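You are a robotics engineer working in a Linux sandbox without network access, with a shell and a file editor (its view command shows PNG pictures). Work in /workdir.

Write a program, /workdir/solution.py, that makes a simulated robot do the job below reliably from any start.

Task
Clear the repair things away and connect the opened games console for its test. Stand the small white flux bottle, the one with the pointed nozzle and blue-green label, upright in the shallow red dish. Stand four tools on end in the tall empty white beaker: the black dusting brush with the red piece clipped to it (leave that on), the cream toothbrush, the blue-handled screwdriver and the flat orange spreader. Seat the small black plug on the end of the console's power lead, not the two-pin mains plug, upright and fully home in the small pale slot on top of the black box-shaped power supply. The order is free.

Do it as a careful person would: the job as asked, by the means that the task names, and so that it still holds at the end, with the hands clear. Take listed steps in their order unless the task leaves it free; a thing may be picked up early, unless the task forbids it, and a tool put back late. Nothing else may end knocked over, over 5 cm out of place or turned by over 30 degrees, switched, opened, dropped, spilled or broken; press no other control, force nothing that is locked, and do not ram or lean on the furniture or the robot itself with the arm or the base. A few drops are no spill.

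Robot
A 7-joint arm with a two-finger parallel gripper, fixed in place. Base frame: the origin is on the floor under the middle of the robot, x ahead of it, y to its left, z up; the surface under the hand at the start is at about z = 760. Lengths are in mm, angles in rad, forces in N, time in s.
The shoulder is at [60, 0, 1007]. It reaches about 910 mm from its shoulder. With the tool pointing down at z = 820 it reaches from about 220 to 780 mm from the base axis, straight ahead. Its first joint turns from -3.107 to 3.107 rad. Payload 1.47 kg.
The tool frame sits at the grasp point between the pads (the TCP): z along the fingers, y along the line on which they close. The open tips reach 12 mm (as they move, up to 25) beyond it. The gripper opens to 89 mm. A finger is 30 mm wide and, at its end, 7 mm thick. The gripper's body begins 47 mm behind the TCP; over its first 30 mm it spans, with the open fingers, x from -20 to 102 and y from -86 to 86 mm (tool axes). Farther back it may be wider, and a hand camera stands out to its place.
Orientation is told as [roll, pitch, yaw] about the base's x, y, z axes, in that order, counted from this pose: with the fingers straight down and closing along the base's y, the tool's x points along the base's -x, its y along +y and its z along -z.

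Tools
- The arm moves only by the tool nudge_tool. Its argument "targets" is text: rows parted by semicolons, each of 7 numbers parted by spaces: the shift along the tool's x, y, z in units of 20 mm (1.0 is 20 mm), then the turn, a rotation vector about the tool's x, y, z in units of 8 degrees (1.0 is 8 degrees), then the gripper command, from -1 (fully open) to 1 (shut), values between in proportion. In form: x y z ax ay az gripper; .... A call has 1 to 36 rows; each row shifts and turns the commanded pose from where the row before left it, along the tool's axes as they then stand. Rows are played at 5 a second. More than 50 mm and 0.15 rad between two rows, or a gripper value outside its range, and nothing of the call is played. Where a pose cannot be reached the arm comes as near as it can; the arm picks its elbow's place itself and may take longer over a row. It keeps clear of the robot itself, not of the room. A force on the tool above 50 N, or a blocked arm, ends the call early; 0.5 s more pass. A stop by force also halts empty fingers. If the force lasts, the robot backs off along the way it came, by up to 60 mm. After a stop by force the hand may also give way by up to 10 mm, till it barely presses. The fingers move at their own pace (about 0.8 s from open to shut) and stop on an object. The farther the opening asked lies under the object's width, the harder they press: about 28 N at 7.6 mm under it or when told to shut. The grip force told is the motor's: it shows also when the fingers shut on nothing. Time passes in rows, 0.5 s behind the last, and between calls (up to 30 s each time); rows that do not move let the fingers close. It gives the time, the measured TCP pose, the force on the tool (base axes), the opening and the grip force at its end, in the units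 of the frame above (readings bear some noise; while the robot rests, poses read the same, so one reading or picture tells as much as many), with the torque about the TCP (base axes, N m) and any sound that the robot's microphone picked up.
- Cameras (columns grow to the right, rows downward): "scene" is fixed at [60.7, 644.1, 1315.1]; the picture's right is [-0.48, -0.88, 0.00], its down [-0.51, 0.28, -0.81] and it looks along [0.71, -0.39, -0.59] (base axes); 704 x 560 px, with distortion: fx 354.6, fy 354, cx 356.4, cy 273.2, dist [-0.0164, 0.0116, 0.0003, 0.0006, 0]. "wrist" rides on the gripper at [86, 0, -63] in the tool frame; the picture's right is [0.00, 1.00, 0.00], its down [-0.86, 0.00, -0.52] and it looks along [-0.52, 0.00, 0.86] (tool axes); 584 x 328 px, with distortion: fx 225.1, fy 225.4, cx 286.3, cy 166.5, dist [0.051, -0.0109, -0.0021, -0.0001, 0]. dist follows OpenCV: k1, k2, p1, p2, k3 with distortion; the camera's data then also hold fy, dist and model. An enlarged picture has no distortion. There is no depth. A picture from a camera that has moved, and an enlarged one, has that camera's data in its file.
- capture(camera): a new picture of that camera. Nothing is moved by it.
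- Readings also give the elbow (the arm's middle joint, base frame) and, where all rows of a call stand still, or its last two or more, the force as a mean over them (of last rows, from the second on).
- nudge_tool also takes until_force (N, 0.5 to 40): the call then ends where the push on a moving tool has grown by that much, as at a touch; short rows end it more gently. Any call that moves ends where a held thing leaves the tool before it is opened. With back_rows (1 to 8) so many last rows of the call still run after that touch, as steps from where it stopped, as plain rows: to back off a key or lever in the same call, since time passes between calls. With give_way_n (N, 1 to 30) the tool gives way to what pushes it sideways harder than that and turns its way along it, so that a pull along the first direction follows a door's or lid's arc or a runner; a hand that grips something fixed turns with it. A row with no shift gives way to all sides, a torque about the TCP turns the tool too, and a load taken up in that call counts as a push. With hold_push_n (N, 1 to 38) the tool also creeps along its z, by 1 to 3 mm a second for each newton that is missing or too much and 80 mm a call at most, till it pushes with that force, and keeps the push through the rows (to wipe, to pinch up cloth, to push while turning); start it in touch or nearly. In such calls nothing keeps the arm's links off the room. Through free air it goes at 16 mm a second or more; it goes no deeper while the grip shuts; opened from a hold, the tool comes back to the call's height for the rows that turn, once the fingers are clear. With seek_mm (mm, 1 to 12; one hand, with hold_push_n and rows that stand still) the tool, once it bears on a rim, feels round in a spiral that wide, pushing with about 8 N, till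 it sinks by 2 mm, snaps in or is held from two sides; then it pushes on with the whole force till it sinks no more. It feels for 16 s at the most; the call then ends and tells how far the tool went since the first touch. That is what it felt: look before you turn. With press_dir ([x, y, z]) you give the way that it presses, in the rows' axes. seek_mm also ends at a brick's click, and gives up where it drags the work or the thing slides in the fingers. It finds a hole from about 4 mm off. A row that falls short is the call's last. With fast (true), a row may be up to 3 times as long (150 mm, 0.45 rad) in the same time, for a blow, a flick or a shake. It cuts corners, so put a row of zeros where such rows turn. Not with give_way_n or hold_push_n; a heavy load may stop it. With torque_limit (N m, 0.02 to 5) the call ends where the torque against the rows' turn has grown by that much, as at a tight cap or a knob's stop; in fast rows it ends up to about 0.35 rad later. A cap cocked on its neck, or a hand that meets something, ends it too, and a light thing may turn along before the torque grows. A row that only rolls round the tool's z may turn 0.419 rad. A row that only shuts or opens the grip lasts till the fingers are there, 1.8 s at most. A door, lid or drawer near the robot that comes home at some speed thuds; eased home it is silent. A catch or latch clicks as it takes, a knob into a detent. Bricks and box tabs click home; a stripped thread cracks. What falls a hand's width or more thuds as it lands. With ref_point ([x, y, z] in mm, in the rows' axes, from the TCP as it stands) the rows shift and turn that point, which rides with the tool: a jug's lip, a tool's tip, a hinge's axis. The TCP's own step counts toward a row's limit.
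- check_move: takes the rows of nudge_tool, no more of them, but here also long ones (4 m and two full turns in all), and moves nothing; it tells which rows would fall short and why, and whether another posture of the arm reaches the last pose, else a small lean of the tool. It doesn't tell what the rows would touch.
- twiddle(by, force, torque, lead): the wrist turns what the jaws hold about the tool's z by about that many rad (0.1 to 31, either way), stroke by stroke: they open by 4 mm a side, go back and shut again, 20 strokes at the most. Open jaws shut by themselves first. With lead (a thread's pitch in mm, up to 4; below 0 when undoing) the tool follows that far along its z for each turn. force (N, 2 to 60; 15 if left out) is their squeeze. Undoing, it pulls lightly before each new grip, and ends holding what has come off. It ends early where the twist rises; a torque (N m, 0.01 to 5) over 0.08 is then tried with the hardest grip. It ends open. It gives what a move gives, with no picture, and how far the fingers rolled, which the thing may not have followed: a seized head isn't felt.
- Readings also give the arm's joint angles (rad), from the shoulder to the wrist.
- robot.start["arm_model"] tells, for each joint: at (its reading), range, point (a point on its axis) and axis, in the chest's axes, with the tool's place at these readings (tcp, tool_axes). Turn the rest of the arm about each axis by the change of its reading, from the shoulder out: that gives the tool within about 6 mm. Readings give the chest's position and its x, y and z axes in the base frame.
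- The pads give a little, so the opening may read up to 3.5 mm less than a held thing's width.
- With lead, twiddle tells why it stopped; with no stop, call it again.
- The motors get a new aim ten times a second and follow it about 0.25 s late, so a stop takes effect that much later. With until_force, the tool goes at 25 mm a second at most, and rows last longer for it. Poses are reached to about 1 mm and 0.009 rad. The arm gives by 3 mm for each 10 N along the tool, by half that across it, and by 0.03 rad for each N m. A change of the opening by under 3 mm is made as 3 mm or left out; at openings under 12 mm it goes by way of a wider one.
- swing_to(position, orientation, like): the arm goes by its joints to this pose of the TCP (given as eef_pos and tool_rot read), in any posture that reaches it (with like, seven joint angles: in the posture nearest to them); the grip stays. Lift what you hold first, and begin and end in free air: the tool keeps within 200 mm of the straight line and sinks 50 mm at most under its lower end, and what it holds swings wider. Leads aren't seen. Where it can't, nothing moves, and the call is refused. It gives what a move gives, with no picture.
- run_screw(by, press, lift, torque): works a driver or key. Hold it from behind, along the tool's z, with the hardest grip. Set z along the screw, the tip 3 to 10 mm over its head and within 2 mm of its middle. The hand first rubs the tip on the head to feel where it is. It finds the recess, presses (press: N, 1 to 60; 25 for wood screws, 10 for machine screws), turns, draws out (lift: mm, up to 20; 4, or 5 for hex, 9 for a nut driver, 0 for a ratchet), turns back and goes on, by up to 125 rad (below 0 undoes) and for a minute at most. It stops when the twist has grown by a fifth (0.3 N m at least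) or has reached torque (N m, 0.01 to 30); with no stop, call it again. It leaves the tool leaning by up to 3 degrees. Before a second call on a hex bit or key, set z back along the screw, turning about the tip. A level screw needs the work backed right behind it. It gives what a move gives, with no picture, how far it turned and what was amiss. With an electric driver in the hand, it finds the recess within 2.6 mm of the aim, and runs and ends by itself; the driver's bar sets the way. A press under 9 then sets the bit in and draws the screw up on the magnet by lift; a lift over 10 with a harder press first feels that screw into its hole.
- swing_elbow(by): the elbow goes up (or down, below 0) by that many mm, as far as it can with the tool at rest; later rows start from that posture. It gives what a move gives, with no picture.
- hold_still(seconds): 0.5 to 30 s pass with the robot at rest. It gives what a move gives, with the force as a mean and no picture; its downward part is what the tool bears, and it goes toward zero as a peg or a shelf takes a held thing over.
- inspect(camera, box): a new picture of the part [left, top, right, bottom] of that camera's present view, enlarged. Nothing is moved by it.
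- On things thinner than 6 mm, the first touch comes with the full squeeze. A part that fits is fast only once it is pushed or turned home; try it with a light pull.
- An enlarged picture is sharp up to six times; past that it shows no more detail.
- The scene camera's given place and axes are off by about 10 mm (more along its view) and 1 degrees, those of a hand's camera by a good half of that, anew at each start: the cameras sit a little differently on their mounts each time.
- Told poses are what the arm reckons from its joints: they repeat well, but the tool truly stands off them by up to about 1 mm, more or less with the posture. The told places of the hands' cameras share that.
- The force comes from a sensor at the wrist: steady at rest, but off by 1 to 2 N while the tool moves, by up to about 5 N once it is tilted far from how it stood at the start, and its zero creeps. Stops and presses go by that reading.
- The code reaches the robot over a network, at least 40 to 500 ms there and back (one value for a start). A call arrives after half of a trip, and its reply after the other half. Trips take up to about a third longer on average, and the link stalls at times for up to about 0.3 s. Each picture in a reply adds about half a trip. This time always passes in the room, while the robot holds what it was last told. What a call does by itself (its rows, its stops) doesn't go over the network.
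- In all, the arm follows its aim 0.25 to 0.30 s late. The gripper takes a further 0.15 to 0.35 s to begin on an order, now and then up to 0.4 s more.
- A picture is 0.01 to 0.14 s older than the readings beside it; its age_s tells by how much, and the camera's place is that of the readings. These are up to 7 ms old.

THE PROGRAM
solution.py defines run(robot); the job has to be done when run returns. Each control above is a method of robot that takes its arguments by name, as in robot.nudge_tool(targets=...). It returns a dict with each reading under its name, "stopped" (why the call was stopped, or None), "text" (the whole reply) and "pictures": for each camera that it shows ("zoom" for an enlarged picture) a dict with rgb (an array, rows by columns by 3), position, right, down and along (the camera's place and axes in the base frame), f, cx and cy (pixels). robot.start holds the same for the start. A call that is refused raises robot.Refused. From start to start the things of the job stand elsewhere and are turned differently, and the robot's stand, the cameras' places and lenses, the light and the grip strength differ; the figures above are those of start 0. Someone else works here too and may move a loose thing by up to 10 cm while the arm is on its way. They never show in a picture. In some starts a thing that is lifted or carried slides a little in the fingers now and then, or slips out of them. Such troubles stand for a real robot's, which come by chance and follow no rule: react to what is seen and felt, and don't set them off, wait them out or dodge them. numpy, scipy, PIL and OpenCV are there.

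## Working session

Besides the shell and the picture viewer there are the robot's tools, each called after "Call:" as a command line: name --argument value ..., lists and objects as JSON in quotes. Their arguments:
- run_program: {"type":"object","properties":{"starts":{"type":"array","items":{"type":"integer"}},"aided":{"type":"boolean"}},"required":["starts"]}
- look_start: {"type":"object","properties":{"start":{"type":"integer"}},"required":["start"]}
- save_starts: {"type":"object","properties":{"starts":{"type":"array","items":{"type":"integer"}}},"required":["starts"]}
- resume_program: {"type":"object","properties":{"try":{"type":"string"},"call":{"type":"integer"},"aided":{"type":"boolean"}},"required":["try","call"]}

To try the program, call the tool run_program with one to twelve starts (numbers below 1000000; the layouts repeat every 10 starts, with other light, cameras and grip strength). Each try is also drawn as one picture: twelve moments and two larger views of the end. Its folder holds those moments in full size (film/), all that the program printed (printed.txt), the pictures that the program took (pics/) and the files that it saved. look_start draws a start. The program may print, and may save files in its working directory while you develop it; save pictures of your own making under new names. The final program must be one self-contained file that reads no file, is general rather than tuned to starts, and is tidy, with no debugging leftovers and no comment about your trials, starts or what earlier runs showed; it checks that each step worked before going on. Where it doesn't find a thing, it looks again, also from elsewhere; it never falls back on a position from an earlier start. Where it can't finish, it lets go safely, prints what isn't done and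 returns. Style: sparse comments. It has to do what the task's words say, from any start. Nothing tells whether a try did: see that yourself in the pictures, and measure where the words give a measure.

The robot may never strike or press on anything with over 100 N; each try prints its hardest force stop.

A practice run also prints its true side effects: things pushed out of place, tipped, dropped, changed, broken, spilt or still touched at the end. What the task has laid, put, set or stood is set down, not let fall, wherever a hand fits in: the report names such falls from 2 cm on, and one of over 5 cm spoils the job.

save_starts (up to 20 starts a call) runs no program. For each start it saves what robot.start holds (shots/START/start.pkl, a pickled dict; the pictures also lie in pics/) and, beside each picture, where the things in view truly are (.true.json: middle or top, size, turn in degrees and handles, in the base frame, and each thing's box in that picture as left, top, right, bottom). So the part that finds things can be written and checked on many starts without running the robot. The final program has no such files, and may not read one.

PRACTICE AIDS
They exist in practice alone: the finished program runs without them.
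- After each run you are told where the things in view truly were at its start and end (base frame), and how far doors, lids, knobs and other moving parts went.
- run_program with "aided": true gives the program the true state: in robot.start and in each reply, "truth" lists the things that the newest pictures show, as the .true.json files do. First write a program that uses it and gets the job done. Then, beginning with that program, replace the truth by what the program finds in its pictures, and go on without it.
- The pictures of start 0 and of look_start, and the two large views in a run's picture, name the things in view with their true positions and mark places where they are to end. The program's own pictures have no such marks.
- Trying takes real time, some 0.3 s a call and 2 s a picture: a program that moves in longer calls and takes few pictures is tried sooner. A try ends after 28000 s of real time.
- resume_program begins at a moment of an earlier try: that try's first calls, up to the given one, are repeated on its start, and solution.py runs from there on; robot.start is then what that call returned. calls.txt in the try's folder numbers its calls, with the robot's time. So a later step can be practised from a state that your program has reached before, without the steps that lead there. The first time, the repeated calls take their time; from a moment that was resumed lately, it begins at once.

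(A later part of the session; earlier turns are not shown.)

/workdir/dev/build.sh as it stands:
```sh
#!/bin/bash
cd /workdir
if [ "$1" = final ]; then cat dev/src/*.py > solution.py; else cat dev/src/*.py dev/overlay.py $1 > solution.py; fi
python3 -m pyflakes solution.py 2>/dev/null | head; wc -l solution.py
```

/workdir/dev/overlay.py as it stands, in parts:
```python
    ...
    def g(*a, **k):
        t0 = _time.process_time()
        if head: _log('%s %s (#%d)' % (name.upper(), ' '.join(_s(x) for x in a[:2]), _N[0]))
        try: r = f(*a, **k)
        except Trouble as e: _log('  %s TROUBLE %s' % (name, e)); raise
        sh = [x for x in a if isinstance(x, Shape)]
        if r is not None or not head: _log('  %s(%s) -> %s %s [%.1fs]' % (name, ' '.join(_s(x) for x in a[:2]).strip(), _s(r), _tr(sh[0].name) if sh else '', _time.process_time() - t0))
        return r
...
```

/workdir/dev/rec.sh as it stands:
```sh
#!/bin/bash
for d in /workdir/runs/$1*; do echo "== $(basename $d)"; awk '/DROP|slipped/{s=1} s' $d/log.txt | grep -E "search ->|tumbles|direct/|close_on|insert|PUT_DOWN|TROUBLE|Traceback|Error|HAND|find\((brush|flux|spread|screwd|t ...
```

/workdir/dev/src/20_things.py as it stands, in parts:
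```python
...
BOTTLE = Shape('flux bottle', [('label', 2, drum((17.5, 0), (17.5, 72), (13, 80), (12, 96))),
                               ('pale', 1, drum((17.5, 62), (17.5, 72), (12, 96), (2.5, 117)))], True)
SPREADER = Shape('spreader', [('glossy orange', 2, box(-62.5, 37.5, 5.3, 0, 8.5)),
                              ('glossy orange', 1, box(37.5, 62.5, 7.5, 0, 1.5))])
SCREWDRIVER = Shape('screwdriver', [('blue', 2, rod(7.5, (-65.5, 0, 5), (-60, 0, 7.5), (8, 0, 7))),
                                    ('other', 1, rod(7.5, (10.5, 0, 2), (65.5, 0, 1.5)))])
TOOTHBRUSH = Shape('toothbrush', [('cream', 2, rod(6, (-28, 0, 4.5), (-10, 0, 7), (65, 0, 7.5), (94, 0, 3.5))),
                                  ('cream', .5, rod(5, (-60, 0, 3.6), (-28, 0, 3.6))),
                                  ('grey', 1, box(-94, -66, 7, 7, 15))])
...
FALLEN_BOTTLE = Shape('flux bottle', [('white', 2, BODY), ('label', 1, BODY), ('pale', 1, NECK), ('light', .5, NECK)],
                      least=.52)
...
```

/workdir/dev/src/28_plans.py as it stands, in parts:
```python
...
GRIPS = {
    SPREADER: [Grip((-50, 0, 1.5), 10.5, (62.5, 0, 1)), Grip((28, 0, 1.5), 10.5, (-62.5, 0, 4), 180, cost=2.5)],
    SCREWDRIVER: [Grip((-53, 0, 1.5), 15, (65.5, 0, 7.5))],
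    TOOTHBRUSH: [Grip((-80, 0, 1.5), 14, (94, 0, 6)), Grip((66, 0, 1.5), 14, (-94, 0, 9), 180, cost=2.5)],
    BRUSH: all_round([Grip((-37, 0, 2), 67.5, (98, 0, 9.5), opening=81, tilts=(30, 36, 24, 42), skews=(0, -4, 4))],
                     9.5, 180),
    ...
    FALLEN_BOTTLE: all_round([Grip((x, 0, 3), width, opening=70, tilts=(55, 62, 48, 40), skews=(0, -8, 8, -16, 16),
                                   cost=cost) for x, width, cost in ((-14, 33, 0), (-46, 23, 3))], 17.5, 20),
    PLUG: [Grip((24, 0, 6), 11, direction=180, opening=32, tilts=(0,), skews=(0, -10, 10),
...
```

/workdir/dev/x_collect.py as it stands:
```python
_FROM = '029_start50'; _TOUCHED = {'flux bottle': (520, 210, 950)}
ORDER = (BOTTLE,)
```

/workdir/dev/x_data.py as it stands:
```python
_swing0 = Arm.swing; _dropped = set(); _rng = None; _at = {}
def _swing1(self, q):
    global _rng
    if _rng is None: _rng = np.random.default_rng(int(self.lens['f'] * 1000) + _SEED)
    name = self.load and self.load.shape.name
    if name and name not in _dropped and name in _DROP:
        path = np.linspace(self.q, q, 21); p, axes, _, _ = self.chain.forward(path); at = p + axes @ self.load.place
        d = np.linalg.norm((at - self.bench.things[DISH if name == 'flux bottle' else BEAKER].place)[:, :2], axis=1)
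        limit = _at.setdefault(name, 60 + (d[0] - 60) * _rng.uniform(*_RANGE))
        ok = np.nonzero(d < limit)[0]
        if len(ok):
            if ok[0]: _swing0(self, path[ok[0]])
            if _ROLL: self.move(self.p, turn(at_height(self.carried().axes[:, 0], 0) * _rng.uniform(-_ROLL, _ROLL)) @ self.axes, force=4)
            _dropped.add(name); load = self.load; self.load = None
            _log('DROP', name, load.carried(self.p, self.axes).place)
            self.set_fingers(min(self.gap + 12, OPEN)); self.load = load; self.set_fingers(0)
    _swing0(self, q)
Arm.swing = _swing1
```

```bash
cd /workdir; grep -v -E "swing|find\((beaker|dish|power|spre|screwd|tooth|brush)|look v|check \[" runs/030_start50/log.txt | sed -E 's/flux bottle/B/g; s/ qNone//; s/ +/ /g; s/np.float64//g; s/ q\[[^]]*\]//' | cut -c1-170 | head -90
```

```text
 #2 t78 hold_ [ 704.4 77.6 1001.3] F[0.2 0.2 0.2] gap 88.8
SURVEY (#2)
 #3 t80 nudge [ 704.3 75.4 1000. ] F[0. 0.1 0.2] gap 88.8
 camera_error([7]) -> [-6.1 1.4 -5.3 -0. -0. 0. ] [0.6s]
 find(B [7]) -> None TRUE [503.0, 190.0, 776.0] yaw -158.0 tilt 92 z [751.0, 802.0] [0.3s]
 find(B-fallen [7]) -> None TRUE [503.0, 190.0, 776.0] yaw -158.0 tilt 92 z [751.0, 802.0] [1.0s]
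SEARCH B [520. 210. 950.]
 tumbles(B [7]) -> [8]B@[415.7 138.8 881.7] yaw -8 pitch 89 sc 0.41 TUMBLED mid [431.1 130. 892.4] tilt 89 TRUE [503.0, 190.0, 776.0] yaw -158.0 tilt 92 z [751.0, 802.0] 
 search -> B@[504.5 188.7 758.5] yaw -65 pitch 4 sc 0.53 TUMBLED mid [507.4 193.9 775.1] tilt 4 TRUE [503.0, 190.0, 776.0] yaw -158.0 tilt 92 z [751.0, 802.0]
STAND_BOTTLE (#31)
 direct/turning [(6.2), None]
PICK B (#31)
 #32 t145 nudge [487.5 200.2 932.4] F[0.1 0. 0.1] gap 70.1
 chose opt [483. 234. 788.9] z[ 0.42 -0.65 -0.63] cost 6.2 grip[-46. 0. 3.] face 0 dir 0.0 (55, 8, 0) of 37 no. 0
 find(B-fallen [v11]) -> B@[503.1 191.5 758.5] yaw -64 pitch 4 sc 0.56 TUMBLED mid [505.9 196.6 775.1] tilt 4 TRUE [503.0, 190.0, 776.0] yaw -158.0 tilt 92 z [751.0, 802.
 #40 t160 nudge!6 [466.3 257. 843.2] F[ 0.3 -0.1 0.3] gap 70.1
 #41 t162 nudge!3.5 [478.4 243.1 802.4] F[-0.7 0.6 2.6] gap 70.1
 #42 t164 nudge!2.5 [479.3 243.3 801.5] F[-0.5 0.7 2.9] gap 70.3 STOP stopped in row 4: the force on the tool changed by as much a
 #43 t165 nudge [477.6 242.9 802.8] F[-0.5 1. 2.3] gap 70.1
 close_on(opt [480.9 236.5 788.9] z[ 0.43 -0.65 -0.63] cost 3.1 grip[-46. 0. 3.] face 0 dir 0.0 (55, 8, 0)) -> False [0.0s]
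 #44 t166 nudge [477.6 243.1 802.5] F[-0.2 0.4 2.8] gap 70.1
 #45 t168 nudge [455.3 274.9 886.3] F[0.5 0.1 0.1] gap 70.1
 find(B-fallen [v12]) -> B@[504.9 188.5 758.5] yaw -64 pitch 4 sc 0.57 TUMBLED mid [507.6 193.5 775.1] tilt 4 TRUE [503.0, 190.0, 776.0] yaw -158.0 tilt 92 z [751.0, 802.
 #47 t170 nudge [455.5 274.7 885.9] F[0.2 0.1 0.1] gap 70.1
 chose opt [478.1 234.2 789.6] z[ 0.37 -0.76 -0.54] cost 7.1 grip[-46. -5. 3.9] face 340 dir 0.0 (62, 0, 0) of 35 no. 0
 find(B-fallen [v13]) -> B@[503.5 191.2 758.5] yaw -65 pitch 4 sc 0.57 TUMBLED mid [506.3 196.3 775.1] tilt 4 TRUE [503.0, 190.0, 776.0] yaw -158.0 tilt 92 z [751.0, 802.
 #51 t175 nudge!6 [465. 262.8 840.3] F[ 0.3 0.1 -0.1] gap 70.1
 #52 t178 nudge!3.5 [473.8 244.3 804.2] F[-0.8 0.4 2.1] gap 70.1 STOP stopped in row 9: the force on the tool changed by as much a
 #53 t179 nudge [473.3 243.8 805.1] F[ 0.1 -0.1 0. ] gap 70.1
 close_on(opt [477.2 237.2 789.6] z[ 0.36 -0.76 -0.54] cost 3.8 grip[-46. -5. 3.9] face 340 dir 0.0 (62, 0, 0)) -> False [0.0s]
 #54 t180 nudge [473.3 243.9 805.1] F[ 0. -0.1 0.1] gap 70.1
 #55 t182 nudge [455.3 284.2 881.5] F[ 0.5 0. -0.2] gap 70.1
 find(B-fallen [v14]) -> B@[503.5 191.2 758.5] yaw -65 pitch 4 sc 0.58 TUMBLED mid [506.3 196.3 775.1] tilt 4 TRUE [503.0, 190.0, 776.0] yaw -158.0 tilt 92 z [751.0, 802.
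 #57 t184 nudge [455.6 284.1 881.2] F[ 0.3 0. -0.2] gap 70.1
 chose opt [483.1 238.9 790.1] z[ 0.57 -0.61 -0.55] cost 6.2 grip[-46. 5. 3.9] face 20 dir 0.0 (55, 16, 0) of 50 no. 0
 find(B-fallen [v15]) -> B@[503.4 191.5 758.5] yaw -64 pitch 4 sc 0.56 TUMBLED mid [506.2 196.5 775.1] tilt 4 TRUE [503.0, 190.0, 776.0] yaw -158.0 tilt 92 z [751.0, 802.
 #61 t189 nudge!6 [463.1 258.6 840.9] F[0.4 0.3 0.3] gap 70.1
 #62 t192 nudge!3.5 [478.7 244. 803. ] F[ 0.2 0.3 -0.1] gap 70.1
 #63 t194 nudge!2.5 [482. 241.2 795.7] F[0.1 0.3 1. ] gap 70.1 STOP stopped in row 8: the force on the tool changed by as much a
 #64 t195 nudge [481.9 241.3 796.2] F[ 0.6 0.3 -0.4] gap 70.1
 #65 t197 nudge [482.8 245.8 801.4] F[2.2 3.8 7.3] gap 6.0
 close_on(opt [482.6 238.9 790.1] z[ 0.57 -0.61 -0.55] cost 3.9 grip[-46. 5. 3.9] face 20 dir 0.0 (55, 16, 0)) -> False [0.0s]
 #66 t200 nudge [482.4 247.2 801.5] F[-1.6 -0.3 -1.5] gap 70.1
 #67 t202 nudge [447.7 269.7 878.7] F[ 0.6 -0.1 -0.1] gap 70.1
 find(B-fallen [v16]) -> B@[515. 183.1 758.5] yaw -78 pitch 4 sc 0.63 TUMBLED mid [517.6 190.6 775.1] tilt 4 TRUE [514.0, 184.0, 776.0] yaw -179.0 tilt 92 z [754.0, 799.0
 #69 t204 nudge [448. 269.7 878.4] F[ 0.6 -0.1 -0.1] gap 70.1
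 pick TROUBLE there is no clear way for the hand
 stand_bottle TROUBLE there is no clear way for the hand
FREE_HAND (#69)
 #70 t208 nudge!8 [430.6 288.6 965.5] F[ 0.6 -0.1 -0.1] gap 70.1
REVIEW [B] (#70)
 #71 t210 nudge [430.7 288.6 964.6] F[ 0.3 -0.1 -0.2] gap 88.8
 check_dish() -> [] [0.1s]
SURVEY (#74)
 #75 t217 nudge [ 715.4 151.6 1000.5] F[ 0.5 0.1 -0.2] gap 88.8
 find(B [7]) -> None TRUE [514.0, 184.0, 776.0] yaw -179.0 tilt 92 z [754.0, 799.0] [0.3s]
 find(B-fallen [7]) -> B@[515. 182.5 760. ] yaw -80 pitch -0 sc 0.50 TRUE [514.0, 184.0, 776.0] yaw -179.0 tilt 92 z [754.0, 799.0] [1.2s]
SEARCH B [506.2 196.5 775.1]
 tumbles(B [7]) -> [8]B@[515.8 184.2 759.9] yaw -80 pitch -3 sc 0.50 TUMBLED mid [517. 194.1 778.1] tilt 4 TRUE [514.0, 184.0, 776.0] yaw -179.0 tilt 92 z [754.0, 799.0] 
 search -> B@[515. 182.5 760. ] yaw -80 pitch -0 sc 0.50 TRUE [514.0, 184.0, 776.0] yaw -179.0 tilt 92 z [754.0, 799.0]
STAND_BOTTLE (#96)
 direct/turning [(11.0), None]
PICK B (#96)
 #97 t272 nudge [ 446. -222.6 1073.1] F[ 0.2 0.1 -0.2] gap 70.1
 chose opt [509.6 207. 801.2] z[ 0.12 -0.78 -0.62] cost 11.0 grip[-14. 5. 3.9] face 20 dir 0.0 (55, -16, 0) of 3 no. 0
 find(B-fallen [v25]) -> B@[515. 181.8 760. ] yaw -80 pitch -0 sc 0.58 TRUE [514.0, 184.0, 776.0] yaw -179.0 tilt 92 z [754.0, 799.0] [0.1s]
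 #103 t282 nudge [505.2 232. 855. ] F[ 0.3 0. -0.1] gap 70.1
 #104 t285 nudge!3.5 [509.2 213.5 813. ] F[0.3 0.3 0. ] gap 70.1
 #105 t287 nudge!2.5 [510.2 208.8 805.2] F[ 0.1 -0.1 -0.1] gap 70.1 STOP stopped in row 7: the force on the tool changed by as much a
 #106 t288 nudge [509.2 209.3 806.5] F[ 0.1 -0.1 0. ] gap 70.1
 close_on(opt [509.6 206.3 801.2] z[ 0.12 -0.78 -0.62] cost 3.1 grip[-14. 5. 3.9] face 20 dir 0.0 (55, -16, 0)) -> False [0.0s]
 #107 t290 nudge [509.5 209.6 807.4] F[ 0.4 0.2 -0.4] gap 70.1
 #108 t292 nudge [501.2 252.9 898. ] F[ 0.4 0.2 -0.6] gap 70.1
 find(B-fallen [v26]) -> B@[514.7 181.8 760. ] yaw -80 pitch -0 sc 0.58 TRUE [514.0, 184.0, 776.0] yaw -179.0 tilt 92 z [754.0, 799.0] [0.1s]
 #110 t293 nudge [501.5 252.7 897.8] F[ 0.3 0. -0.3] gap 70.1
 pick TROUBLE there is no clear way for the hand
 stand_bottle TROUBLE there is no clear way for the hand
FREE_HAND (#110)
 #111 t298 nudge!8 [498.2 276.6 986.3] F[ 0.2 -0.1 -0.5] gap 70.1
REVIEW [B] (#111)
 #112 t300 nudge [498.2 276.6 986.1] F[ 0.2 0.1 -0.1] gap 88.8
 check_dish() -> [] [0.1s]
SURVEY (#114)
 #115 t304 nudge [ 715. 152.4 1000.8] F[ 0.1 0. -0.4] gap 88.8
 find(B [7]) -> None TRUE [514.0, 184.0, 776.0] yaw -179.0 tilt 92 z [754.0, 799.0] [0.3s]
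 find(B-fallen [7]) -> B@[514.2 187.8 760. ] yaw -80 pitch -0 sc 0.50 TRUE [514.0, 184.0, 776.0] yaw -179.0 tilt 92 z [754.0, 799.0] [1.2s]
SEARCH B [517.1 190.9 777.5]
 tumbles(B [7]) -> [8]B@[514.3 186.6 761.3] yaw -79 pitch -1 sc 0.50 TUMBLED mid [516.5 195.9 779.1] tilt 1 TRUE [514.0, 184.0, 776.0] yaw -179.0 tilt 92 z [754.0, 799.0]
 search -> B@[514.2 187.8 760. ] yaw -80 pitch -0 sc 0.50 TRUE [514.0, 184.0, 776.0] yaw -179.0 tilt 92 z [754.0, 799.0]
STAND_BOTTLE (#136)
```

```bash
cd /workdir; grep -E "close_on|HAND" runs/030_start50/log.txt | sed -E 's/flux bottle/B/g; s/ qNone//; s/ +/ /g; s/np.float64//g; s/ q\[[^]]*\]//' | cut -c1-170 | tail -8; cat > dev/x_collect.py <<'EOF'
_DROP = ('flux bottle',); _SEED = 3; _RANGE = (.1, .9); _ROLL = 0
ORDER = (BOTTLE,)
GRIPS[FALLEN_BOTTLE] = [replace(g, cost=3 - g.cost) for g in GRIPS[FALLEN_BOTTLE]]
EOF
dev/build.sh "dev/x_data.py dev/x_collect.py"
```

```text
FREE_HAND (#69)
 close_on(opt [509.6 206.3 801.2] z[ 0.12 -0.78 -0.62] cost 3.1 grip[-14. 5. 3.9] face 20 dir 0.0 (55, -16, 0)) -> False [0.0s]
FREE_HAND (#110)
 close_on(opt [509.5 206.1 801.2] z[ 0.12 -0.78 -0.62] cost 3.1 grip[-14. 5. 3.9] face 20 dir 0.0 (55, -16, 0)) -> False [0.0s]
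FREE_HAND (#151)
 close_on(opt [553.8 158.1 789.5] z[-0.47 0.53 -0.71] cost 2.5 grip[22. 0. 1.5] face 0.0 dir 180 (45, 10, 0)) -> True [0.0s]
 close_on(opt [471.9 -12.5 789.4] z[ 0.68 0.46 -0.57] cost 0.0 grip[-14. 0. 3.] face 0 dir 0.0 (55, 0, 0)) -> True [0.0s]
 HAND v47 B true-est (thing axes) [-1.6 -0.6 6.1] tilt true 37 est 35
1690 solution.py
```

Call:
run_program --starts '[55,57,59]' --aided true

```text
start 55: the program ran to its end; ended at 281 s after 133 calls; force stops 0; side effects: none; picture: runs/031_start55/film.png
truly, at the start (base frame, mm): flux bottle middle [425.0, 401.0, 803.0], turned 120.0 degrees; screw dish top [690.0, 160.0, 764.0], turned -90.0 degrees; dusting brush middle [818.0, 291.0, 769.0], turned -81.0 degrees; water beaker middle [329.0, -84.0, 825.0], turned 106.0 degrees; toothbrush middle [313.0, 612.0, 767.0], turned 141.0 degrees; torx screwdriver middle [381.0, 760.0, 767.0], turned 145.0 degrees; paste spreader middle [298.0, 420.0, 764.0], turned -122.0 degrees; console lead plug middle [688.0, 327.0, 771.0], turned -89.0 degrees; console power supply middle [560.0, 305.0, 784.0], turned 180.0 degrees; soldering station power key middle [640.0, 78.0, 846.0], slid to -0.0 (shut 0.0, open 2.0); soldering iron lead middle [530.0, 44.0, 769.0]; temperature dial middle [682.0, 26.0, 853.0], turned to -120.0 degrees (shut -120.0, open 120.0); soldering iron middle [657.0, -65.0, 800.0], turned 0.0 degrees; soldering station middle [670.0, 50.0, 802.0], turned -90.0 degrees; brass wool middle [620.0, -160.0, 782.0], slid to -0.0 (shut 0.0, open 12.0); soldering iron stand middle [650.0, -65.0, 783.0], turned -90.0 degrees
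truly, at the end (base frame, mm): flux bottle middle [689.0, 158.0, 807.0], turned -165.0 degrees; screw dish top [690.0, 160.0, 764.0], turned -90.0 degrees; dusting brush middle [818.0, 291.0, 769.0], turned -81.0 degrees; water beaker middle [329.0, -84.0, 825.0], turned 106.0 degrees; toothbrush middle [313.0, 612.0, 767.0], turned 141.0 degrees; torx screwdriver middle [381.0, 760.0, 767.0], turned 145.0 degrees; paste spreader middle [298.0, 420.0, 764.0], turned -122.0 degrees; console lead plug middle [688.0, 327.0, 771.0], turned -89.0 degrees; console power supply middle [560.0, 305.0, 784.0], turned 180.0 degrees; flux bottle nozzle cap middle [689.0, 158.0, 861.0], turned -165.0 degrees; soldering station power key middle [640.0, 78.0, 846.0], slid to -0.0 (shut 0.0, open 2.0); temperature dial middle [682.0, 26.0, 853.0], turned to -120.0 degrees (shut -120.0, open 120.0); soldering station middle [670.0, 50.0, 802.0], turned -90.0 degrees; screw dish middle [690.0, 160.0, 770.0], turned -90.0 degrees; practice board middle [605.0, 205.0, 770.0], turned -90.0 degrees; soldering iron lead middle [530.0, 44.0, 769.0]
truly, parts that move: soldering station power key slides from 0 (shut) to 2 (open) mm: -0 at the start, -0 to -0 on the way, -0 at the end; temperature dial turns from -120 (shut) to 120 (open) degrees: -120 at the start, -120 to -120 on the way, -120 at the end; brass wool slides from 0 (shut) to 12 (open) mm: -0 at the start, -0 to -0 on the way, -0 at the end; fume extractor key slides from 0 (shut) to 2 (open) mm: -0 at the start, -0 to -0 on the way, -0 at the end; 12 V key slides from 0 (shut) to 2 (open) mm: -0 at the start, -0 to -0 on the way, -0 at the end; cooling fan rotor turns from 0 (shut) to 360 (open) degrees: -0 at the start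, -0 to -0 on the way, -0 at the end; resistor box lid turns from 0 (shut) to 105 (open) degrees: -0 at the start, -0 to -0 on the way, -0 at the end; extractor rotor turns from 0 (shut) to 360 (open) degrees: -0.3 at the start, -0.3 to -0.3 on the way, -0.3 at the end
Trouble: the flux bottle slipped out of the fingers.
Trouble: the flux bottle slipped out of the fingers.
All done.

start 57: the program ran to its end; ended at 237 s after 128 calls; force stops 0; side effects: none; picture: runs/031_start57/film.png
truly, at the start (base frame, mm): flux bottle middle [420.0, 344.0, 803.0], turned -152.0 degrees; screw dish top [690.0, 60.0, 764.0], turned -90.0 degrees; dusting brush middle [818.0, 191.0, 769.0], turned -81.0 degrees; water beaker middle [394.0, -167.0, 825.0], turned 83.0 degrees; toothbrush middle [339.0, 367.0, 767.0], turned 105.0 degrees; torx screwdriver middle [368.0, 595.0, 767.0], turned -123.0 degrees; paste spreader middle [400.0, 184.0, 764.0], turned -92.0 degrees; console lead plug middle [688.0, 227.0, 771.0], turned -89.0 degrees; console power supply middle [560.0, 205.0, 784.0], turned 180.0 degrees; soldering station power key middle [640.0, -22.0, 846.0], slid to -0.0 (shut 0.0, open 2.0); soldering iron lead middle [530.0, -56.0, 769.0]; 12 V key middle [520.0, 208.0, 810.0], slid to -0.0 (shut 0.0, open 2.0); temperature dial middle [682.0, -74.0, 853.0], turned to -120.0 degrees (shut -120.0, open 120.0); soldering station middle [670.0, -50.0, 802.0], turned -90.0 degrees; practice board middle [605.0, 105.0, 770.0], turned -90.0 degrees; soldering iron middle [657.0, -165.0, 800.0], turned 0.0 degrees
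truly, at the end (base frame, mm): flux bottle middle [699.0, 60.0, 807.0], turned -63.0 degrees; screw dish top [690.0, 60.0, 764.0], turned -90.0 degrees; dusting brush middle [818.0, 191.0, 769.0], turned -81.0 degrees; water beaker middle [394.0, -167.0, 825.0], turned 83.0 degrees; toothbrush middle [339.0, 367.0, 767.0], turned 105.0 degrees; torx screwdriver middle [368.0, 595.0, 767.0], turned -123.0 degrees; paste spreader middle [400.0, 184.0, 764.0], turned -92.0 degrees; console lead plug middle [688.0, 227.0, 771.0], turned -90.0 degrees; console power supply middle [563.0, 204.0, 784.0], turned -179.0 degrees; flux bottle nozzle cap middle [699.0, 60.0, 861.0], turned -63.0 degrees; soldering station power key middle [640.0, -22.0, 846.0], slid to -0.0 (shut 0.0, open 2.0); temperature dial middle [682.0, -74.0, 853.0], turned to -120.0 degrees (shut -120.0, open 120.0); soldering station middle [670.0, -50.0, 802.0], turned -90.0 degrees; screw dish middle [690.0, 60.0, 770.0], turned -90.0 degrees; practice board middle [605.0, 105.0, 770.0], turned -90.0 degrees; 12 V key middle [523.0, 206.0, 810.0], slid to -0.0 (shut 0.0, open 2.0)
truly, parts that move: soldering station power key slides from 0 (shut) to 2 (open) mm: -0 at the start, -0 to -0 on the way, -0 at the end; 12 V key slides from 0 (shut) to 2 (open) mm: -0 at the start, -0 to -0 on the way, -0 at the end; temperature dial turns from -120 (shut) to 120 (open) degrees: -120 at the start, -120 to -120 on the way, -120 at the end; brass wool slides from 0 (shut) to 12 (open) mm: -0 at the start, -0 to -0 on the way, -0 at the end; cooling fan rotor turns from 0 (shut) to 360 (open) degrees: -0 at the start, -0 to -0 on the way, -0 at the end; resistor box lid turns from 0 (shut) to 105 (open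) degrees: -0 at the start, -0 to -0 on the way, -0 at the end; near box latch turns from 0 (shut) to 90 (open) degrees: -0 at the start, -0 to -0 on the way, -0 at the end
Trouble: the flux bottle slipped out of the fingers.
Trouble: the flux bottle slipped out of the fingers.
All done.

start 59: the program ran to its end; ended at 200 s after 122 calls; force stops 0; side effects: none; picture: runs/031_start59/film.png
truly, at the start (base frame, mm): flux bottle middle [357.0, 640.0, 803.0], turned 113.0 degrees; screw dish top [690.0, 60.0, 764.0], turned -90.0 degrees; dusting brush middle [818.0, 191.0, 769.0], turned -81.0 degrees; water beaker middle [354.0, -125.0, 825.0], turned -86.0 degrees; toothbrush middle [268.0, 211.0, 767.0], turned -122.0 degrees; torx screwdriver middle [419.0, 496.0, 767.0], turned 132.0 degrees; paste spreader middle [308.0, 372.0, 764.0], turned 79.0 degrees; console lead plug middle [688.0, 227.0, 771.0], turned -89.0 degrees; console power supply middle [560.0, 205.0, 784.0], turned 180.0 degrees; alcohol bottle cap middle [524.0, 422.0, 924.0], turned -89.0 degrees; isopropyl alcohol bottle middle [524.0, 422.0, 844.0], turned -89.0 degrees; 12 V key middle [520.0, 208.0, 810.0], slid to -0.0 (shut 0.0, open 2.0); console front cover middle [580.0, 401.0, 785.0], turned -90.0 degrees; cooling fan rotor middle [675.0, 363.0, 813.0], turned to -0.0 degrees (shut 0.0, open 360.0); flux bottle nozzle cap middle [357.0, 640.0, 857.0], turned 113.0 degrees
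truly, at the end (base frame, mm): flux bottle middle [688.0, 60.0, 807.0], turned -165.0 degrees; screw dish top [690.0, 60.0, 764.0], turned -90.0 degrees; dusting brush middle [818.0, 191.0, 769.0], turned -81.0 degrees; water beaker middle [354.0, -125.0, 825.0], turned -86.0 degrees; toothbrush middle [268.0, 211.0, 767.0], turned -122.0 degrees; torx screwdriver middle [419.0, 496.0, 767.0], turned 132.0 degrees; paste spreader middle [308.0, 372.0, 764.0], turned 79.0 degrees; console lead plug middle [688.0, 227.0, 771.0], turned -89.0 degrees; console power supply middle [560.0, 205.0, 784.0], turned 180.0 degrees; flux bottle nozzle cap middle [687.0, 60.0, 861.0], turned -165.0 degrees; soldering station power key middle [640.0, -22.0, 846.0], slid to -0.0 (shut 0.0, open 2.0); temperature dial middle [682.0, -74.0, 853.0], turned to -120.0 degrees (shut -120.0, open 120.0); soldering station middle [670.0, -50.0, 802.0], turned -90.0 degrees; screw dish middle [690.0, 60.0, 770.0], turned -90.0 degrees; practice board middle [605.0, 105.0, 770.0], turned -90.0 degrees; case screw middle [775.0, 67.0, 762.0], turned -49.0 degrees
truly, parts that move: 12 V key slides from 0 (shut) to 2 (open) mm: -0 at the start, -0 to -0 on the way, -0 at the end; cooling fan rotor turns from 0 (shut) to 360 (open) degrees: -0 at the start, -0 to -0 on the way, -0 at the end; resistor box lid turns from 0 (shut) to 105 (open) degrees: -0 at the start, -0 to -0 on the way, -0 at the end; near box latch turns from 0 (shut) to 90 (open) degrees: -0 at the start, -0 to -0 on the way, -0 at the end; soldering station power key slides from 0 (shut) to 2 (open) mm: -0 at the start, -0 to -0 on the way, -0 at the end; temperature dial turns from -120 (shut) to 120 (open) degrees: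 -120 at the start, -120 to -120 on the way, -120 at the end; brass wool slides from 0 (shut) to 12 (open) mm: -0 at the start, -0 to -0 on the way, -0 at the end
Trouble: the flux bottle slipped out of the fingers.
All done.
```

```bash
cd /workdir; for s in 55 57 59; do echo == $s; awk '/slipped/{s=1} s' runs/031_start$s/log.txt | grep -B1 -E "close_on|HAND v|slipped|heard" | grep -v -E "^--|look v|stand_bottle" | sed -E 's/flux bottle/B/g; s/ qNone//; s/ +/ /g; s/np.float64//g; s/ q\[[^]]*\]//; s/opt \[[^]]*\]//' | cut -c1-150 | tail -n +3; done
```

```text
== 55
 close_on( z[ 0.81 -0.14 -0.57] cost 0.0 grip[-46. 0. 3.] face 0 dir 0.0 (55, 0, 0)) -> True [0.0s]
 #74 t155 nudge [395. 178.7 863.2] F[-0.2 0.1 -0.2] gap 0.0 STOP stopped in row 4: the held thing left the tool; the commande
 pick TROUBLE the B slipped out of the fingers
 #112 t245 nudge [431.3 169.8 789.9] F[-0.1 0. 1.1] gap 27.3
 close_on( z[ 0.81 -0.11 -0.57] cost 0.0 grip[-46. 0. 3.] face 0 dir 0.0 (55, 0, 0)) -> True [0.0s]
 HAND v28 B true-est (thing axes) [-1.3 -0.4 9. ] tilt true 37 est 35
== 57
 close_on( z[ 0.44 0.44 -0.79] cost 0.0 grip[ 0 0 38] face 0.0 dir 0.0 (38, 45, 0)) -> True [0.0s]
 #70 t130 nudge [566.6 128.4 920.2] F[-0.1 0.7 0. ] gap 0.0
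 bring TROUBLE the B slipped out of the fingers
 #106 t205 nudge [456.9 153.1 790.8] F[-2.7 -0.1 2.3] gap 28.2
 close_on( z[ 0.82 0.04 -0.57] cost 0.5 grip[-46. 0. 3.] face 0 dir 0.0 (55, 16, 0)) -> True [0.0s]
 HAND v27 B true-est (thing axes) [-2.3 -6.8 6.8] tilt true 38 est 35
== 59
 close_on( z[ 0.48 0.49 -0.73] cost 4.2 grip[22. 0. 1.5] face 0.0 dir 180 (45, 30, 0)) -> True [0.0s]
 #100 t171 nudge [383.7 103.8 789.5] F[-0.2 -0.2 -0.1] gap 27.3
 close_on( z[ 0.76 -0.31 -0.57] cost 0.0 grip[-46. 0. 3.] face 0 dir 0.0 (55, 0, 0)) -> True [0.0s]
 HAND v22 B true-est (thing axes) [-0.6 0.3 7.3] tilt true 37 est 35
```

```bash
cd /workdir; sed -i 's/(-46, 23, 3)/(-50, 25, 3)/' dev/src/28_plans.py; cat > dev/x_collect.py <<'EOF'
_DROP = ('spreader', 'screwdriver', 'toothbrush'); _SEED = 5; _RANGE = (.05, .7); _ROLL = .5
ORDER = (SPREADER, SCREWDRIVER, TOOTHBRUSH)
EOF
dev/build.sh "dev/x_data.py dev/x_collect.py"
```

```text
1689 solution.py
```

Call:
run_program --starts '[50,51,53,54,56,57]' --aided true

```text
start 50: the program ran to its end; ended at 570 s after 287 calls; force stops 0; side effects: none; picture: runs/032_start50/film.png
truly, at the start (base frame, mm): flux bottle middle [560.0, 663.0, 803.0], turned -145.0 degrees; screw dish top [740.0, 110.0, 764.0], turned -90.0 degrees; dusting brush middle [868.0, 241.0, 769.0], turned -81.0 degrees; water beaker middle [460.0, 138.0, 825.0], turned -8.0 degrees; toothbrush middle [349.0, 53.0, 767.0], turned -104.0 degrees; torx screwdriver middle [401.0, 537.0, 767.0], turned -45.0 degrees; paste spreader middle [378.0, 388.0, 764.0], turned -8.0 degrees; console lead plug middle [738.0, 277.0, 771.0], turned -89.0 degrees; console power supply middle [610.0, 255.0, 784.0], turned 180.0 degrees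; alcohol bottle cap middle [574.0, 472.0, 924.0], turned -89.0 degrees; 12 V key middle [570.0, 258.0, 810.0], slid to -0.0 (shut 0.0, open 2.0); isopropyl alcohol bottle middle [574.0, 472.0, 844.0], turned -89.0 degrees
truly, at the end (base frame, mm): flux bottle middle [560.0, 663.0, 803.0], turned -145.0 degrees; screw dish top [740.0, 110.0, 764.0], turned -90.0 degrees; dusting brush middle [868.0, 241.0, 769.0], turned -81.0 degrees; water beaker middle [460.0, 138.0, 825.0], turned -8.0 degrees; toothbrush middle [459.0, 169.0, 854.0], turned 106.0 degrees; torx screwdriver middle [462.0, 139.0, 818.0], turned -18.0 degrees; paste spreader middle [435.0, 135.0, 826.0], turned -10.0 degrees; console lead plug middle [738.0, 277.0, 771.0], turned -89.0 degrees; console power supply middle [610.0, 255.0, 784.0], turned 180.0 degrees; 12 V key middle [570.0, 258.0, 810.0], slid to -0.0 (shut 0.0, open 2.0); soldering iron lead middle [580.0, -6.0, 769.0]; soldering station power key middle [690.0, 28.0, 846.0], slid to -0.0 (shut 0.0, open 2.0); practice board middle [655.0, 155.0, 770.0], turned -90.0 degrees; temperature dial middle [732.0, -24.0, 853.0], turned to -120.0 degrees (shut -120.0, open 120.0); soldering station middle [720.0, 0.0, 802.0], turned -90.0 degrees; alcohol bottle cap middle [574.0, 472.0, 924.0], turned -89.0 degrees
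truly, parts that move: 12 V key slides from 0 (shut) to 2 (open) mm: -0 at the start, -0 to -0 on the way, -0 at the end; resistor box lid turns from 0 (shut) to 105 (open) degrees: -0 at the start, -0 to -0 on the way, -0 at the end; cooling fan rotor turns from 0 (shut) to 360 (open) degrees: -0 at the start, -0 to -0 on the way, -0 at the end; soldering station power key slides from 0 (shut) to 2 (open) mm: -0 at the start, -0 to -0 on the way, -0 at the end; temperature dial turns from -120 (shut) to 120 (open) degrees: -120 at the start, -120 to -120 on the way, -120 at the end; brass wool slides from 0 (shut) to 12 (open) mm: -0 at the start, -0 to -0 on the way, -0 at the end
Trouble: the spreader slipped out of the fingers.
Trouble: the screwdriver slipped out of the fingers.
Trouble: the screwdriver slipped out of the fingers.
Trouble: the toothbrush slipped out of the fingers.
All done.

start 51: the program ran to its end; ended at 472 s after 284 calls; force stops 0; side effects: none; picture: runs/032_start51/film.png
truly, at the start (base frame, mm): flux bottle middle [543.0, 535.0, 803.0], turned -104.0 degrees; screw dish top [690.0, -90.0, 764.0], turned -90.0 degrees; dusting brush middle [818.0, 41.0, 769.0], turned -81.0 degrees; water beaker middle [402.0, -281.0, 825.0], turned 127.0 degrees; toothbrush middle [318.0, 20.0, 767.0], turned 154.0 degrees; torx screwdriver middle [447.0, 290.0, 767.0], turned -109.0 degrees; paste spreader middle [394.0, -136.0, 764.0], turned 18.0 degrees; console lead plug middle [688.0, 77.0, 771.0], turned -89.0 degrees; console power supply middle [560.0, 55.0, 784.0], turned 180.0 degrees; 12 V key middle [520.0, 58.0, 810.0], slid to -0.0 (shut 0.0, open 2.0); soldering station power key middle [640.0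, -172.0, 846.0], slid to -0.0 (shut 0.0, open 2.0); soldering iron lead middle [530.0, -206.0, 769.0]; alcohol bottle cap middle [524.0, 272.0, 924.0], turned -89.0 degrees; practice board middle [605.0, -45.0, 770.0], turned -90.0 degrees; temperature dial middle [682.0, -224.0, 853.0], turned to -120.0 degrees (shut -120.0, open 120.0)
truly, at the end (base frame, mm): flux bottle middle [543.0, 535.0, 803.0], turned -104.0 degrees; screw dish top [690.0, -90.0, 764.0], turned -90.0 degrees; dusting brush middle [818.0, 41.0, 769.0], turned -81.0 degrees; water beaker middle [402.0, -281.0, 825.0], turned 127.0 degrees; toothbrush middle [419.0, -256.0, 854.0], turned 40.0 degrees; torx screwdriver middle [404.0, -287.0, 818.0], turned 6.0 degrees; paste spreader middle [376.0, -278.0, 827.0], turned -10.0 degrees; console lead plug middle [688.0, 77.0, 771.0], turned -89.0 degrees; console power supply middle [560.0, 55.0, 784.0], turned 180.0 degrees; soldering iron lead middle [530.0, -206.0, 769.0]; soldering station power key middle [640.0, -172.0, 846.0], slid to -0.0 (shut 0.0, open 2.0); soldering iron middle [657.0, -315.0, 800.0], turned 0.0 degrees; temperature dial middle [682.0, -224.0, 853.0], turned to -120.0 degrees (shut -120.0, open 120.0); brass wool middle [620.0, -410.0, 782.0], slid to -0.0 (shut 0.0, open 12.0); soldering station middle [670.0, -200.0, 802.0], turned -90.0 degrees; brass wool tip cleaner middle [620.0, -410.0, 774.0], turned -90.0 degrees
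truly, parts that move: 12 V key slides from 0 (shut) to 2 (open) mm: -0 at the start, -0 to -0 on the way, -0 at the end; soldering station power key slides from 0 (shut) to 2 (open) mm: -0 at the start, -0 to -0 on the way, -0 at the end; temperature dial turns from -120 (shut) to 120 (open) degrees: -120 at the start, -120 to -120 on the way, -120 at the end; brass wool slides from 0 (shut) to 12 (open) mm: -0 at the start, -0 to -0 on the way, -0 at the end; cooling fan rotor turns from 0 (shut) to 360 (open) degrees: -0 at the start, -0 to -0 on the way, -0 at the end; resistor box lid turns from 0 (shut) to 105 (open) degrees: -0 at the start, -0 to -0 on the way, -0 at the end; near box latch turns from 0 (shut) to 90 (open) degrees: -0 at the start, -0 to -0 on the way, -0 at the end
Trouble: the spreader slipped out of the fingers.
Trouble: the screwdriver slipped out of the fingers.
Trouble: the toothbrush slipped out of the fingers.
All done.

start 53: the program ran to its end; ended at 443 s after 236 calls; force stops 0; side effects: none; picture: runs/032_start53/film.png
truly, at the start (base frame, mm): flux bottle middle [442.0, 741.0, 803.0], turned -156.0 degrees; screw dish top [690.0, 110.0, 764.0], turned -90.0 degrees; dusting brush middle [818.0, 241.0, 769.0], turned -81.0 degrees; water beaker middle [364.0, -119.0, 825.0], turned -103.0 degrees; toothbrush middle [366.0, 493.0, 767.0], turned 37.0 degrees; torx screwdriver middle [406.0, 348.0, 767.0], turned -75.0 degrees; paste spreader middle [289.0, 133.0, 764.0], turned -111.0 degrees; console lead plug middle [688.0, 277.0, 771.0], turned -89.0 degrees; console power supply middle [560.0, 255.0, 784.0], turned 180.0 degrees; alcohol bottle cap middle [524.0, 472.0, 924.0], turned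 -89.0 degrees; 12 V key middle [520.0, 258.0, 810.0], slid to -0.0 (shut 0.0, open 2.0)
truly, at the end (base frame, mm): flux bottle middle [442.0, 741.0, 803.0], turned -156.0 degrees; screw dish top [690.0, 110.0, 764.0], turned -90.0 degrees; dusting brush middle [818.0, 241.0, 769.0], turned -81.0 degrees; water beaker middle [364.0, -119.0, 825.0], turned -103.0 degrees; toothbrush middle [383.0, -149.0, 856.0], turned 106.0 degrees; torx screwdriver middle [364.0, -117.0, 818.0], turned 24.0 degrees; paste spreader middle [363.0, -134.0, 820.0], turned 118.0 degrees; console lead plug middle [688.0, 277.0, 771.0], turned -89.0 degrees; console power supply middle [560.0, 255.0, 784.0], turned 180.0 degrees; soldering iron lead middle [530.0, -6.0, 769.0]; soldering station power key middle [640.0, 28.0, 846.0], slid to -0.0 (shut 0.0, open 2.0); soldering iron middle [657.0, -115.0, 800.0], turned 0.0 degrees; temperature dial middle [682.0, -24.0, 853.0], turned to -120.0 degrees (shut -120.0, open 120.0); brass wool middle [620.0, -210.0, 782.0], slid to -0.0 (shut 0.0, open 12.0); soldering station middle [670.0, 0.0, 802.0], turned -90.0 degrees; brass wool tip cleaner middle [620.0, -210.0, 774.0], turned -90.0 degrees
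truly, parts that move: 12 V key slides from 0 (shut) to 2 (open) mm: -0 at the start, -0 to -0 on the way, -0 at the end; resistor box lid turns from 0 (shut) to 105 (open) degrees: -0 at the start, -0 to -0 on the way, -0 at the end; near box latch turns from 0 (shut) to 90 (open) degrees: -0 at the start, -0 to -0 on the way, -0 at the end; cooling fan rotor turns from 0 (shut) to 360 (open) degrees: -0 at the start, -0 to -0 on the way, -0 at the end; soldering station power key slides from 0 (shut) to 2 (open) mm: -0 at the start, -0 to -0 on the way, -0 at the end; temperature dial turns from -120 (shut) to 120 (open) degrees: -120 at the start, -120 to -120 on the way, -120 at the end; fume extractor key slides from 0 (shut) to 2 (open) mm: -0 at the start, -0 to -0 on the way, -0 at the end; brass wool slides from 0 (shut) to 12 (open) mm: -0 at the start, -0 to -0 on the way, -0 at the end
Trouble: the spreader slipped out of the fingers.
Trouble: the screwdriver slipped out of the fingers.
Trouble: the toothbrush slipped out of the fingers.
All done.

start 54: the program ran to its end; ended at 511 s after 289 calls; force stops 0; side effects: none; picture: runs/032_start54/film.png
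truly, at the start (base frame, mm): flux bottle middle [505.0, 557.0, 803.0], turned 111.0 degrees; screw dish top [690.0, 110.0, 764.0], turned -90.0 degrees; dusting brush middle [818.0, 241.0, 769.0], turned -81.0 degrees; water beaker middle [371.0, 43.0, 825.0], turned 10.0 degrees; toothbrush middle [309.0, 340.0, 767.0], turned 162.0 degrees; torx screwdriver middle [420.0, 539.0, 767.0], turned -53.0 degrees; paste spreader middle [257.0, 131.0, 764.0], turned 79.0 degrees; console lead plug middle [688.0, 277.0, 771.0], turned -89.0 degrees; console power supply middle [560.0, 255.0, 784.0], turned 180.0 degrees; alcohol bottle cap middle [524.0, 472.0, 924.0], turned -89.0 degrees; 12 V key middle [520.0, 258.0, 810.0], slid to -0.0 (shut 0.0, open 2.0); isopropyl alcohol bottle middle [524.0, 472.0, 844.0], turned -89.0 degrees; flux bottle nozzle cap middle [505.0, 557.0, 857.0], turned 111.0 degrees
truly, at the end (base frame, mm): flux bottle middle [505.0, 557.0, 803.0], turned 111.0 degrees; screw dish top [690.0, 110.0, 764.0], turned -90.0 degrees; dusting brush middle [818.0, 241.0, 769.0], turned -81.0 degrees; water beaker middle [371.0, 43.0, 825.0], turned 10.0 degrees; toothbrush middle [354.0, 53.0, 845.0], turned -60.0 degrees; torx screwdriver middle [371.0, 52.0, 818.0], turned 173.0 degrees; paste spreader middle [377.0, 38.0, 816.0], turned 88.0 degrees; console lead plug middle [688.0, 277.0, 771.0], turned -89.0 degrees; console power supply middle [560.0, 255.0, 784.0], turned 180.0 degrees; soldering iron lead middle [530.0, -6.0, 769.0]; soldering station power key middle [640.0, 28.0, 846.0], slid to -0.0 (shut 0.0, open 2.0); temperature dial middle [682.0, -24.0, 853.0], turned to -120.0 degrees (shut -120.0, open 120.0); soldering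 iron middle [657.0, -115.0, 800.0], turned 0.0 degrees; soldering station middle [670.0, 0.0, 802.0], turned -90.0 degrees; 12 V key middle [520.0, 258.0, 810.0], slid to -0.0 (shut 0.0, open 2.0); practice board middle [605.0, 155.0, 770.0], turned -90.0 degrees
truly, parts that move: 12 V key slides from 0 (shut) to 2 (open) mm: -0 at the start, -0 to -0 on the way, -0 at the end; resistor box lid turns from 0 (shut) to 105 (open) degrees: -0 at the start, -0 to -0 on the way, -0 at the end; cooling fan rotor turns from 0 (shut) to 360 (open) degrees: -0 at the start, -0 to -0 on the way, -0 at the end; soldering station power key slides from 0 (shut) to 2 (open) mm: -0 at the start, -0 to -0 on the way, -0 at the end; temperature dial turns from -120 (shut) to 120 (open) degrees: -120 at the start, -120 to -120 on the way, -120 at the end; brass wool slides from 0 (shut) to 12 (open) mm: -0 at the start, -0 to -0 on the way, -0 at the end; near box latch turns from 0 (shut) to 90 (open) degrees: -0 at the start, -0 to -0 on the way, -0 at the end; extractor rotor turns from 0 (shut) to 360 (open) degrees: -0.3 at the start, -0.3 to -0.3 on the way, -0.3 at the end
Trouble: the spreader slipped out of the fingers.
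Trouble: the screwdriver slipped out of the fingers.
Trouble: the toothbrush slipped out of the fingers.
All done.

start 56: the program ran to its end; ended at 489 s after 264 calls; force stops 0; side effects: none; picture: runs/032_start56/film.png
truly, at the start (base frame, mm): flux bottle middle [375.0, 545.0, 803.0], turned 111.0 degrees; screw dish top [690.0, 160.0, 764.0], turned -90.0 degrees; dusting brush middle [818.0, 291.0, 769.0], turned -81.0 degrees; water beaker middle [390.0, -61.0, 825.0], turned 47.0 degrees; toothbrush middle [285.0, 356.0, 767.0], turned 155.0 degrees; torx screwdriver middle [335.0, 715.0, 767.0], turned 142.0 degrees; paste spreader middle [411.0, 202.0, 764.0], turned 79.0 degrees; console lead plug middle [688.0, 327.0, 771.0], turned -89.0 degrees; console power supply middle [560.0, 305.0, 784.0], turned 180.0 degrees; alcohol bottle cap middle [524.0, 522.0, 924.0], turned -89.0 degrees; 12 V key middle [520.0, 308.0, 810.0], slid to -0.0 (shut 0.0, open 2.0); flux bottle nozzle cap middle [375.0, 545.0, 857.0], turned 111.0 degrees; isopropyl alcohol bottle middle [524.0, 522.0, 844.0], turned -89.0 degrees; console front cover middle [580.0, 501.0, 785.0], turned -90.0 degrees
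truly, at the end (base frame, mm): flux bottle middle [375.0, 545.0, 803.0], turned 111.0 degrees; screw dish top [690.0, 160.0, 764.0], turned -90.0 degrees; dusting brush middle [818.0, 291.0, 769.0], turned -81.0 degrees; water beaker middle [391.0, -62.0, 825.0], turned 50.0 degrees; toothbrush middle [398.0, -26.0, 857.0], turned -88.0 degrees; torx screwdriver middle [393.0, -62.0, 818.0], turned 25.0 degrees; paste spreader middle [371.0, -44.0, 825.0], turned 145.0 degrees; console lead plug middle [688.0, 327.0, 771.0], turned -89.0 degrees; console power supply middle [560.0, 305.0, 784.0], turned 180.0 degrees; soldering iron lead middle [530.0, 44.0, 769.0]; brass wool middle [620.0, -160.0, 782.0], slid to -0.0 (shut 0.0, open 12.0); soldering iron middle [657.0, -65.0, 800.0], turned 0.0 degrees; brass wool tip cleaner middle [620.0, -160.0, 774.0], turned -90.0 degrees; soldering station power key middle [640.0, 78.0, 846.0], slid to -0.0 (shut 0.0, open 2.0); temperature dial middle [682.0, 26.0, 853.0], turned to -120.0 degrees (shut -120.0, open 120.0); soldering iron stand middle [650.0, -65.0, 783.0], turned -90.0 degrees
truly, parts that move: 12 V key slides from 0 (shut) to 2 (open) mm: -0 at the start, -0 to -0 on the way, -0 at the end; resistor box lid turns from 0 (shut) to 105 (open) degrees: -0 at the start, -0 to -0 on the way, -0 at the end; cooling fan rotor turns from 0 (shut) to 360 (open) degrees: -0 at the start, -0 to -0 on the way, -0 at the end; soldering station power key slides from 0 (shut) to 2 (open) mm: -0 at the start, -0 to -0 on the way, -0 at the end; temperature dial turns from -120 (shut) to 120 (open) degrees: -120 at the start, -120 to -120 on the way, -120 at the end; extractor rotor turns from 0 (shut) to 360 (open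) degrees: -0.3 at the start, -0.3 to -0.3 on the way, -0.3 at the end; brass wool slides from 0 (shut) to 12 (open) mm: -0 at the start, -0 to -0 on the way, -0 at the end; near box latch turns from 0 (shut) to 90 (open) degrees: -0 at the start, -0 to -0 on the way, -0 at the end
Trouble: the spreader slipped out of the fingers.
Trouble: the screwdriver slipped out of the fingers.
Trouble: the toothbrush slipped out of the fingers.
All done.

start 57: the program ran to its end; ended at 484 s after 269 calls; force stops 0; side effects: none; picture: runs/032_start57/film.png
truly, at the start (base frame, mm): flux bottle middle [420.0, 344.0, 803.0], turned -152.0 degrees; screw dish top [690.0, 60.0, 764.0], turned -90.0 degrees; dusting brush middle [818.0, 191.0, 769.0], turned -81.0 degrees; water beaker middle [394.0, -167.0, 825.0], turned 83.0 degrees; toothbrush middle [339.0, 367.0, 767.0], turned 105.0 degrees; torx screwdriver middle [368.0, 595.0, 767.0], turned -123.0 degrees; paste spreader middle [400.0, 184.0, 764.0], turned -92.0 degrees; console lead plug middle [688.0, 227.0, 771.0], turned -89.0 degrees; console power supply middle [560.0, 205.0, 784.0], turned 180.0 degrees; soldering station power key middle [640.0, -22.0, 846.0], slid to -0.0 (shut 0.0, open 2.0); soldering iron lead middle [530.0, -56.0, 769.0]; 12 V key middle [520.0, 208.0, 810.0], slid to -0.0 (shut 0.0, open 2.0); temperature dial middle [682.0, -74.0, 853.0], turned to -120.0 degrees (shut -120.0, open 120.0); soldering station middle [670.0, -50.0, 802.0], turned -90.0 degrees; practice board middle [605.0, 105.0, 770.0], turned -90.0 degrees; soldering iron middle [657.0, -165.0, 800.0], turned 0.0 degrees
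truly, at the end (base frame, mm): flux bottle middle [420.0, 344.0, 803.0], turned -152.0 degrees; screw dish top [690.0, 60.0, 764.0], turned -90.0 degrees; dusting brush middle [818.0, 191.0, 769.0], turned -81.0 degrees; water beaker middle [394.0, -167.0, 825.0], turned 83.0 degrees; toothbrush middle [412.0, -191.0, 854.0], turned -72.0 degrees; torx screwdriver middle [377.0, -185.0, 828.0], turned 74.0 degrees; paste spreader middle [404.0, -194.0, 825.0], turned 88.0 degrees; console lead plug middle [688.0, 227.0, 771.0], turned -89.0 degrees; console power supply middle [560.0, 205.0, 784.0], turned 180.0 degrees; soldering iron lead middle [530.0, -56.0, 769.0]; soldering station power key middle [640.0, -22.0, 846.0], slid to -0.0 (shut 0.0, open 2.0); temperature dial middle [682.0, -74.0, 853.0], turned to -120.0 degrees (shut -120.0, open 120.0); soldering iron middle [657.0, -165.0, 800.0], turned 0.0 degrees; soldering station middle [670.0, -50.0, 802.0], turned -90.0 degrees; brass wool middle [620.0, -260.0, 782.0], slid to -0.0 (shut 0.0, open 12.0); soldering iron stand middle [650.0, -165.0, 783.0], turned -90.0 degrees
truly, parts that move: soldering station power key slides from 0 (shut) to 2 (open) mm: -0 at the start, -0 to -0 on the way, -0 at the end; 12 V key slides from 0 (shut) to 2 (open) mm: -0 at the start, -0 to -0 on the way, -0 at the end; temperature dial turns from -120 (shut) to 120 (open) degrees: -120 at the start, -120 to -120 on the way, -120 at the end; brass wool slides from 0 (shut) to 12 (open) mm: -0 at the start, -0 to -0 on the way, -0 at the end; cooling fan rotor turns from 0 (shut) to 360 (open) degrees: -0 at the start, -0 to -0 on the way, -0 at the end; resistor box lid turns from 0 (shut) to 105 (open) degrees: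 -0 at the start, -0 to -0 on the way, -0 at the end; near box latch turns from 0 (shut) to 90 (open) degrees: -0 at the start, -0 to -0 on the way, -0 at the end
Trouble: the spreader slipped out of the fingers.
Trouble: the screwdriver slipped out of the fingers.
Trouble: the toothbrush slipped out of the fingers.
All done.
```

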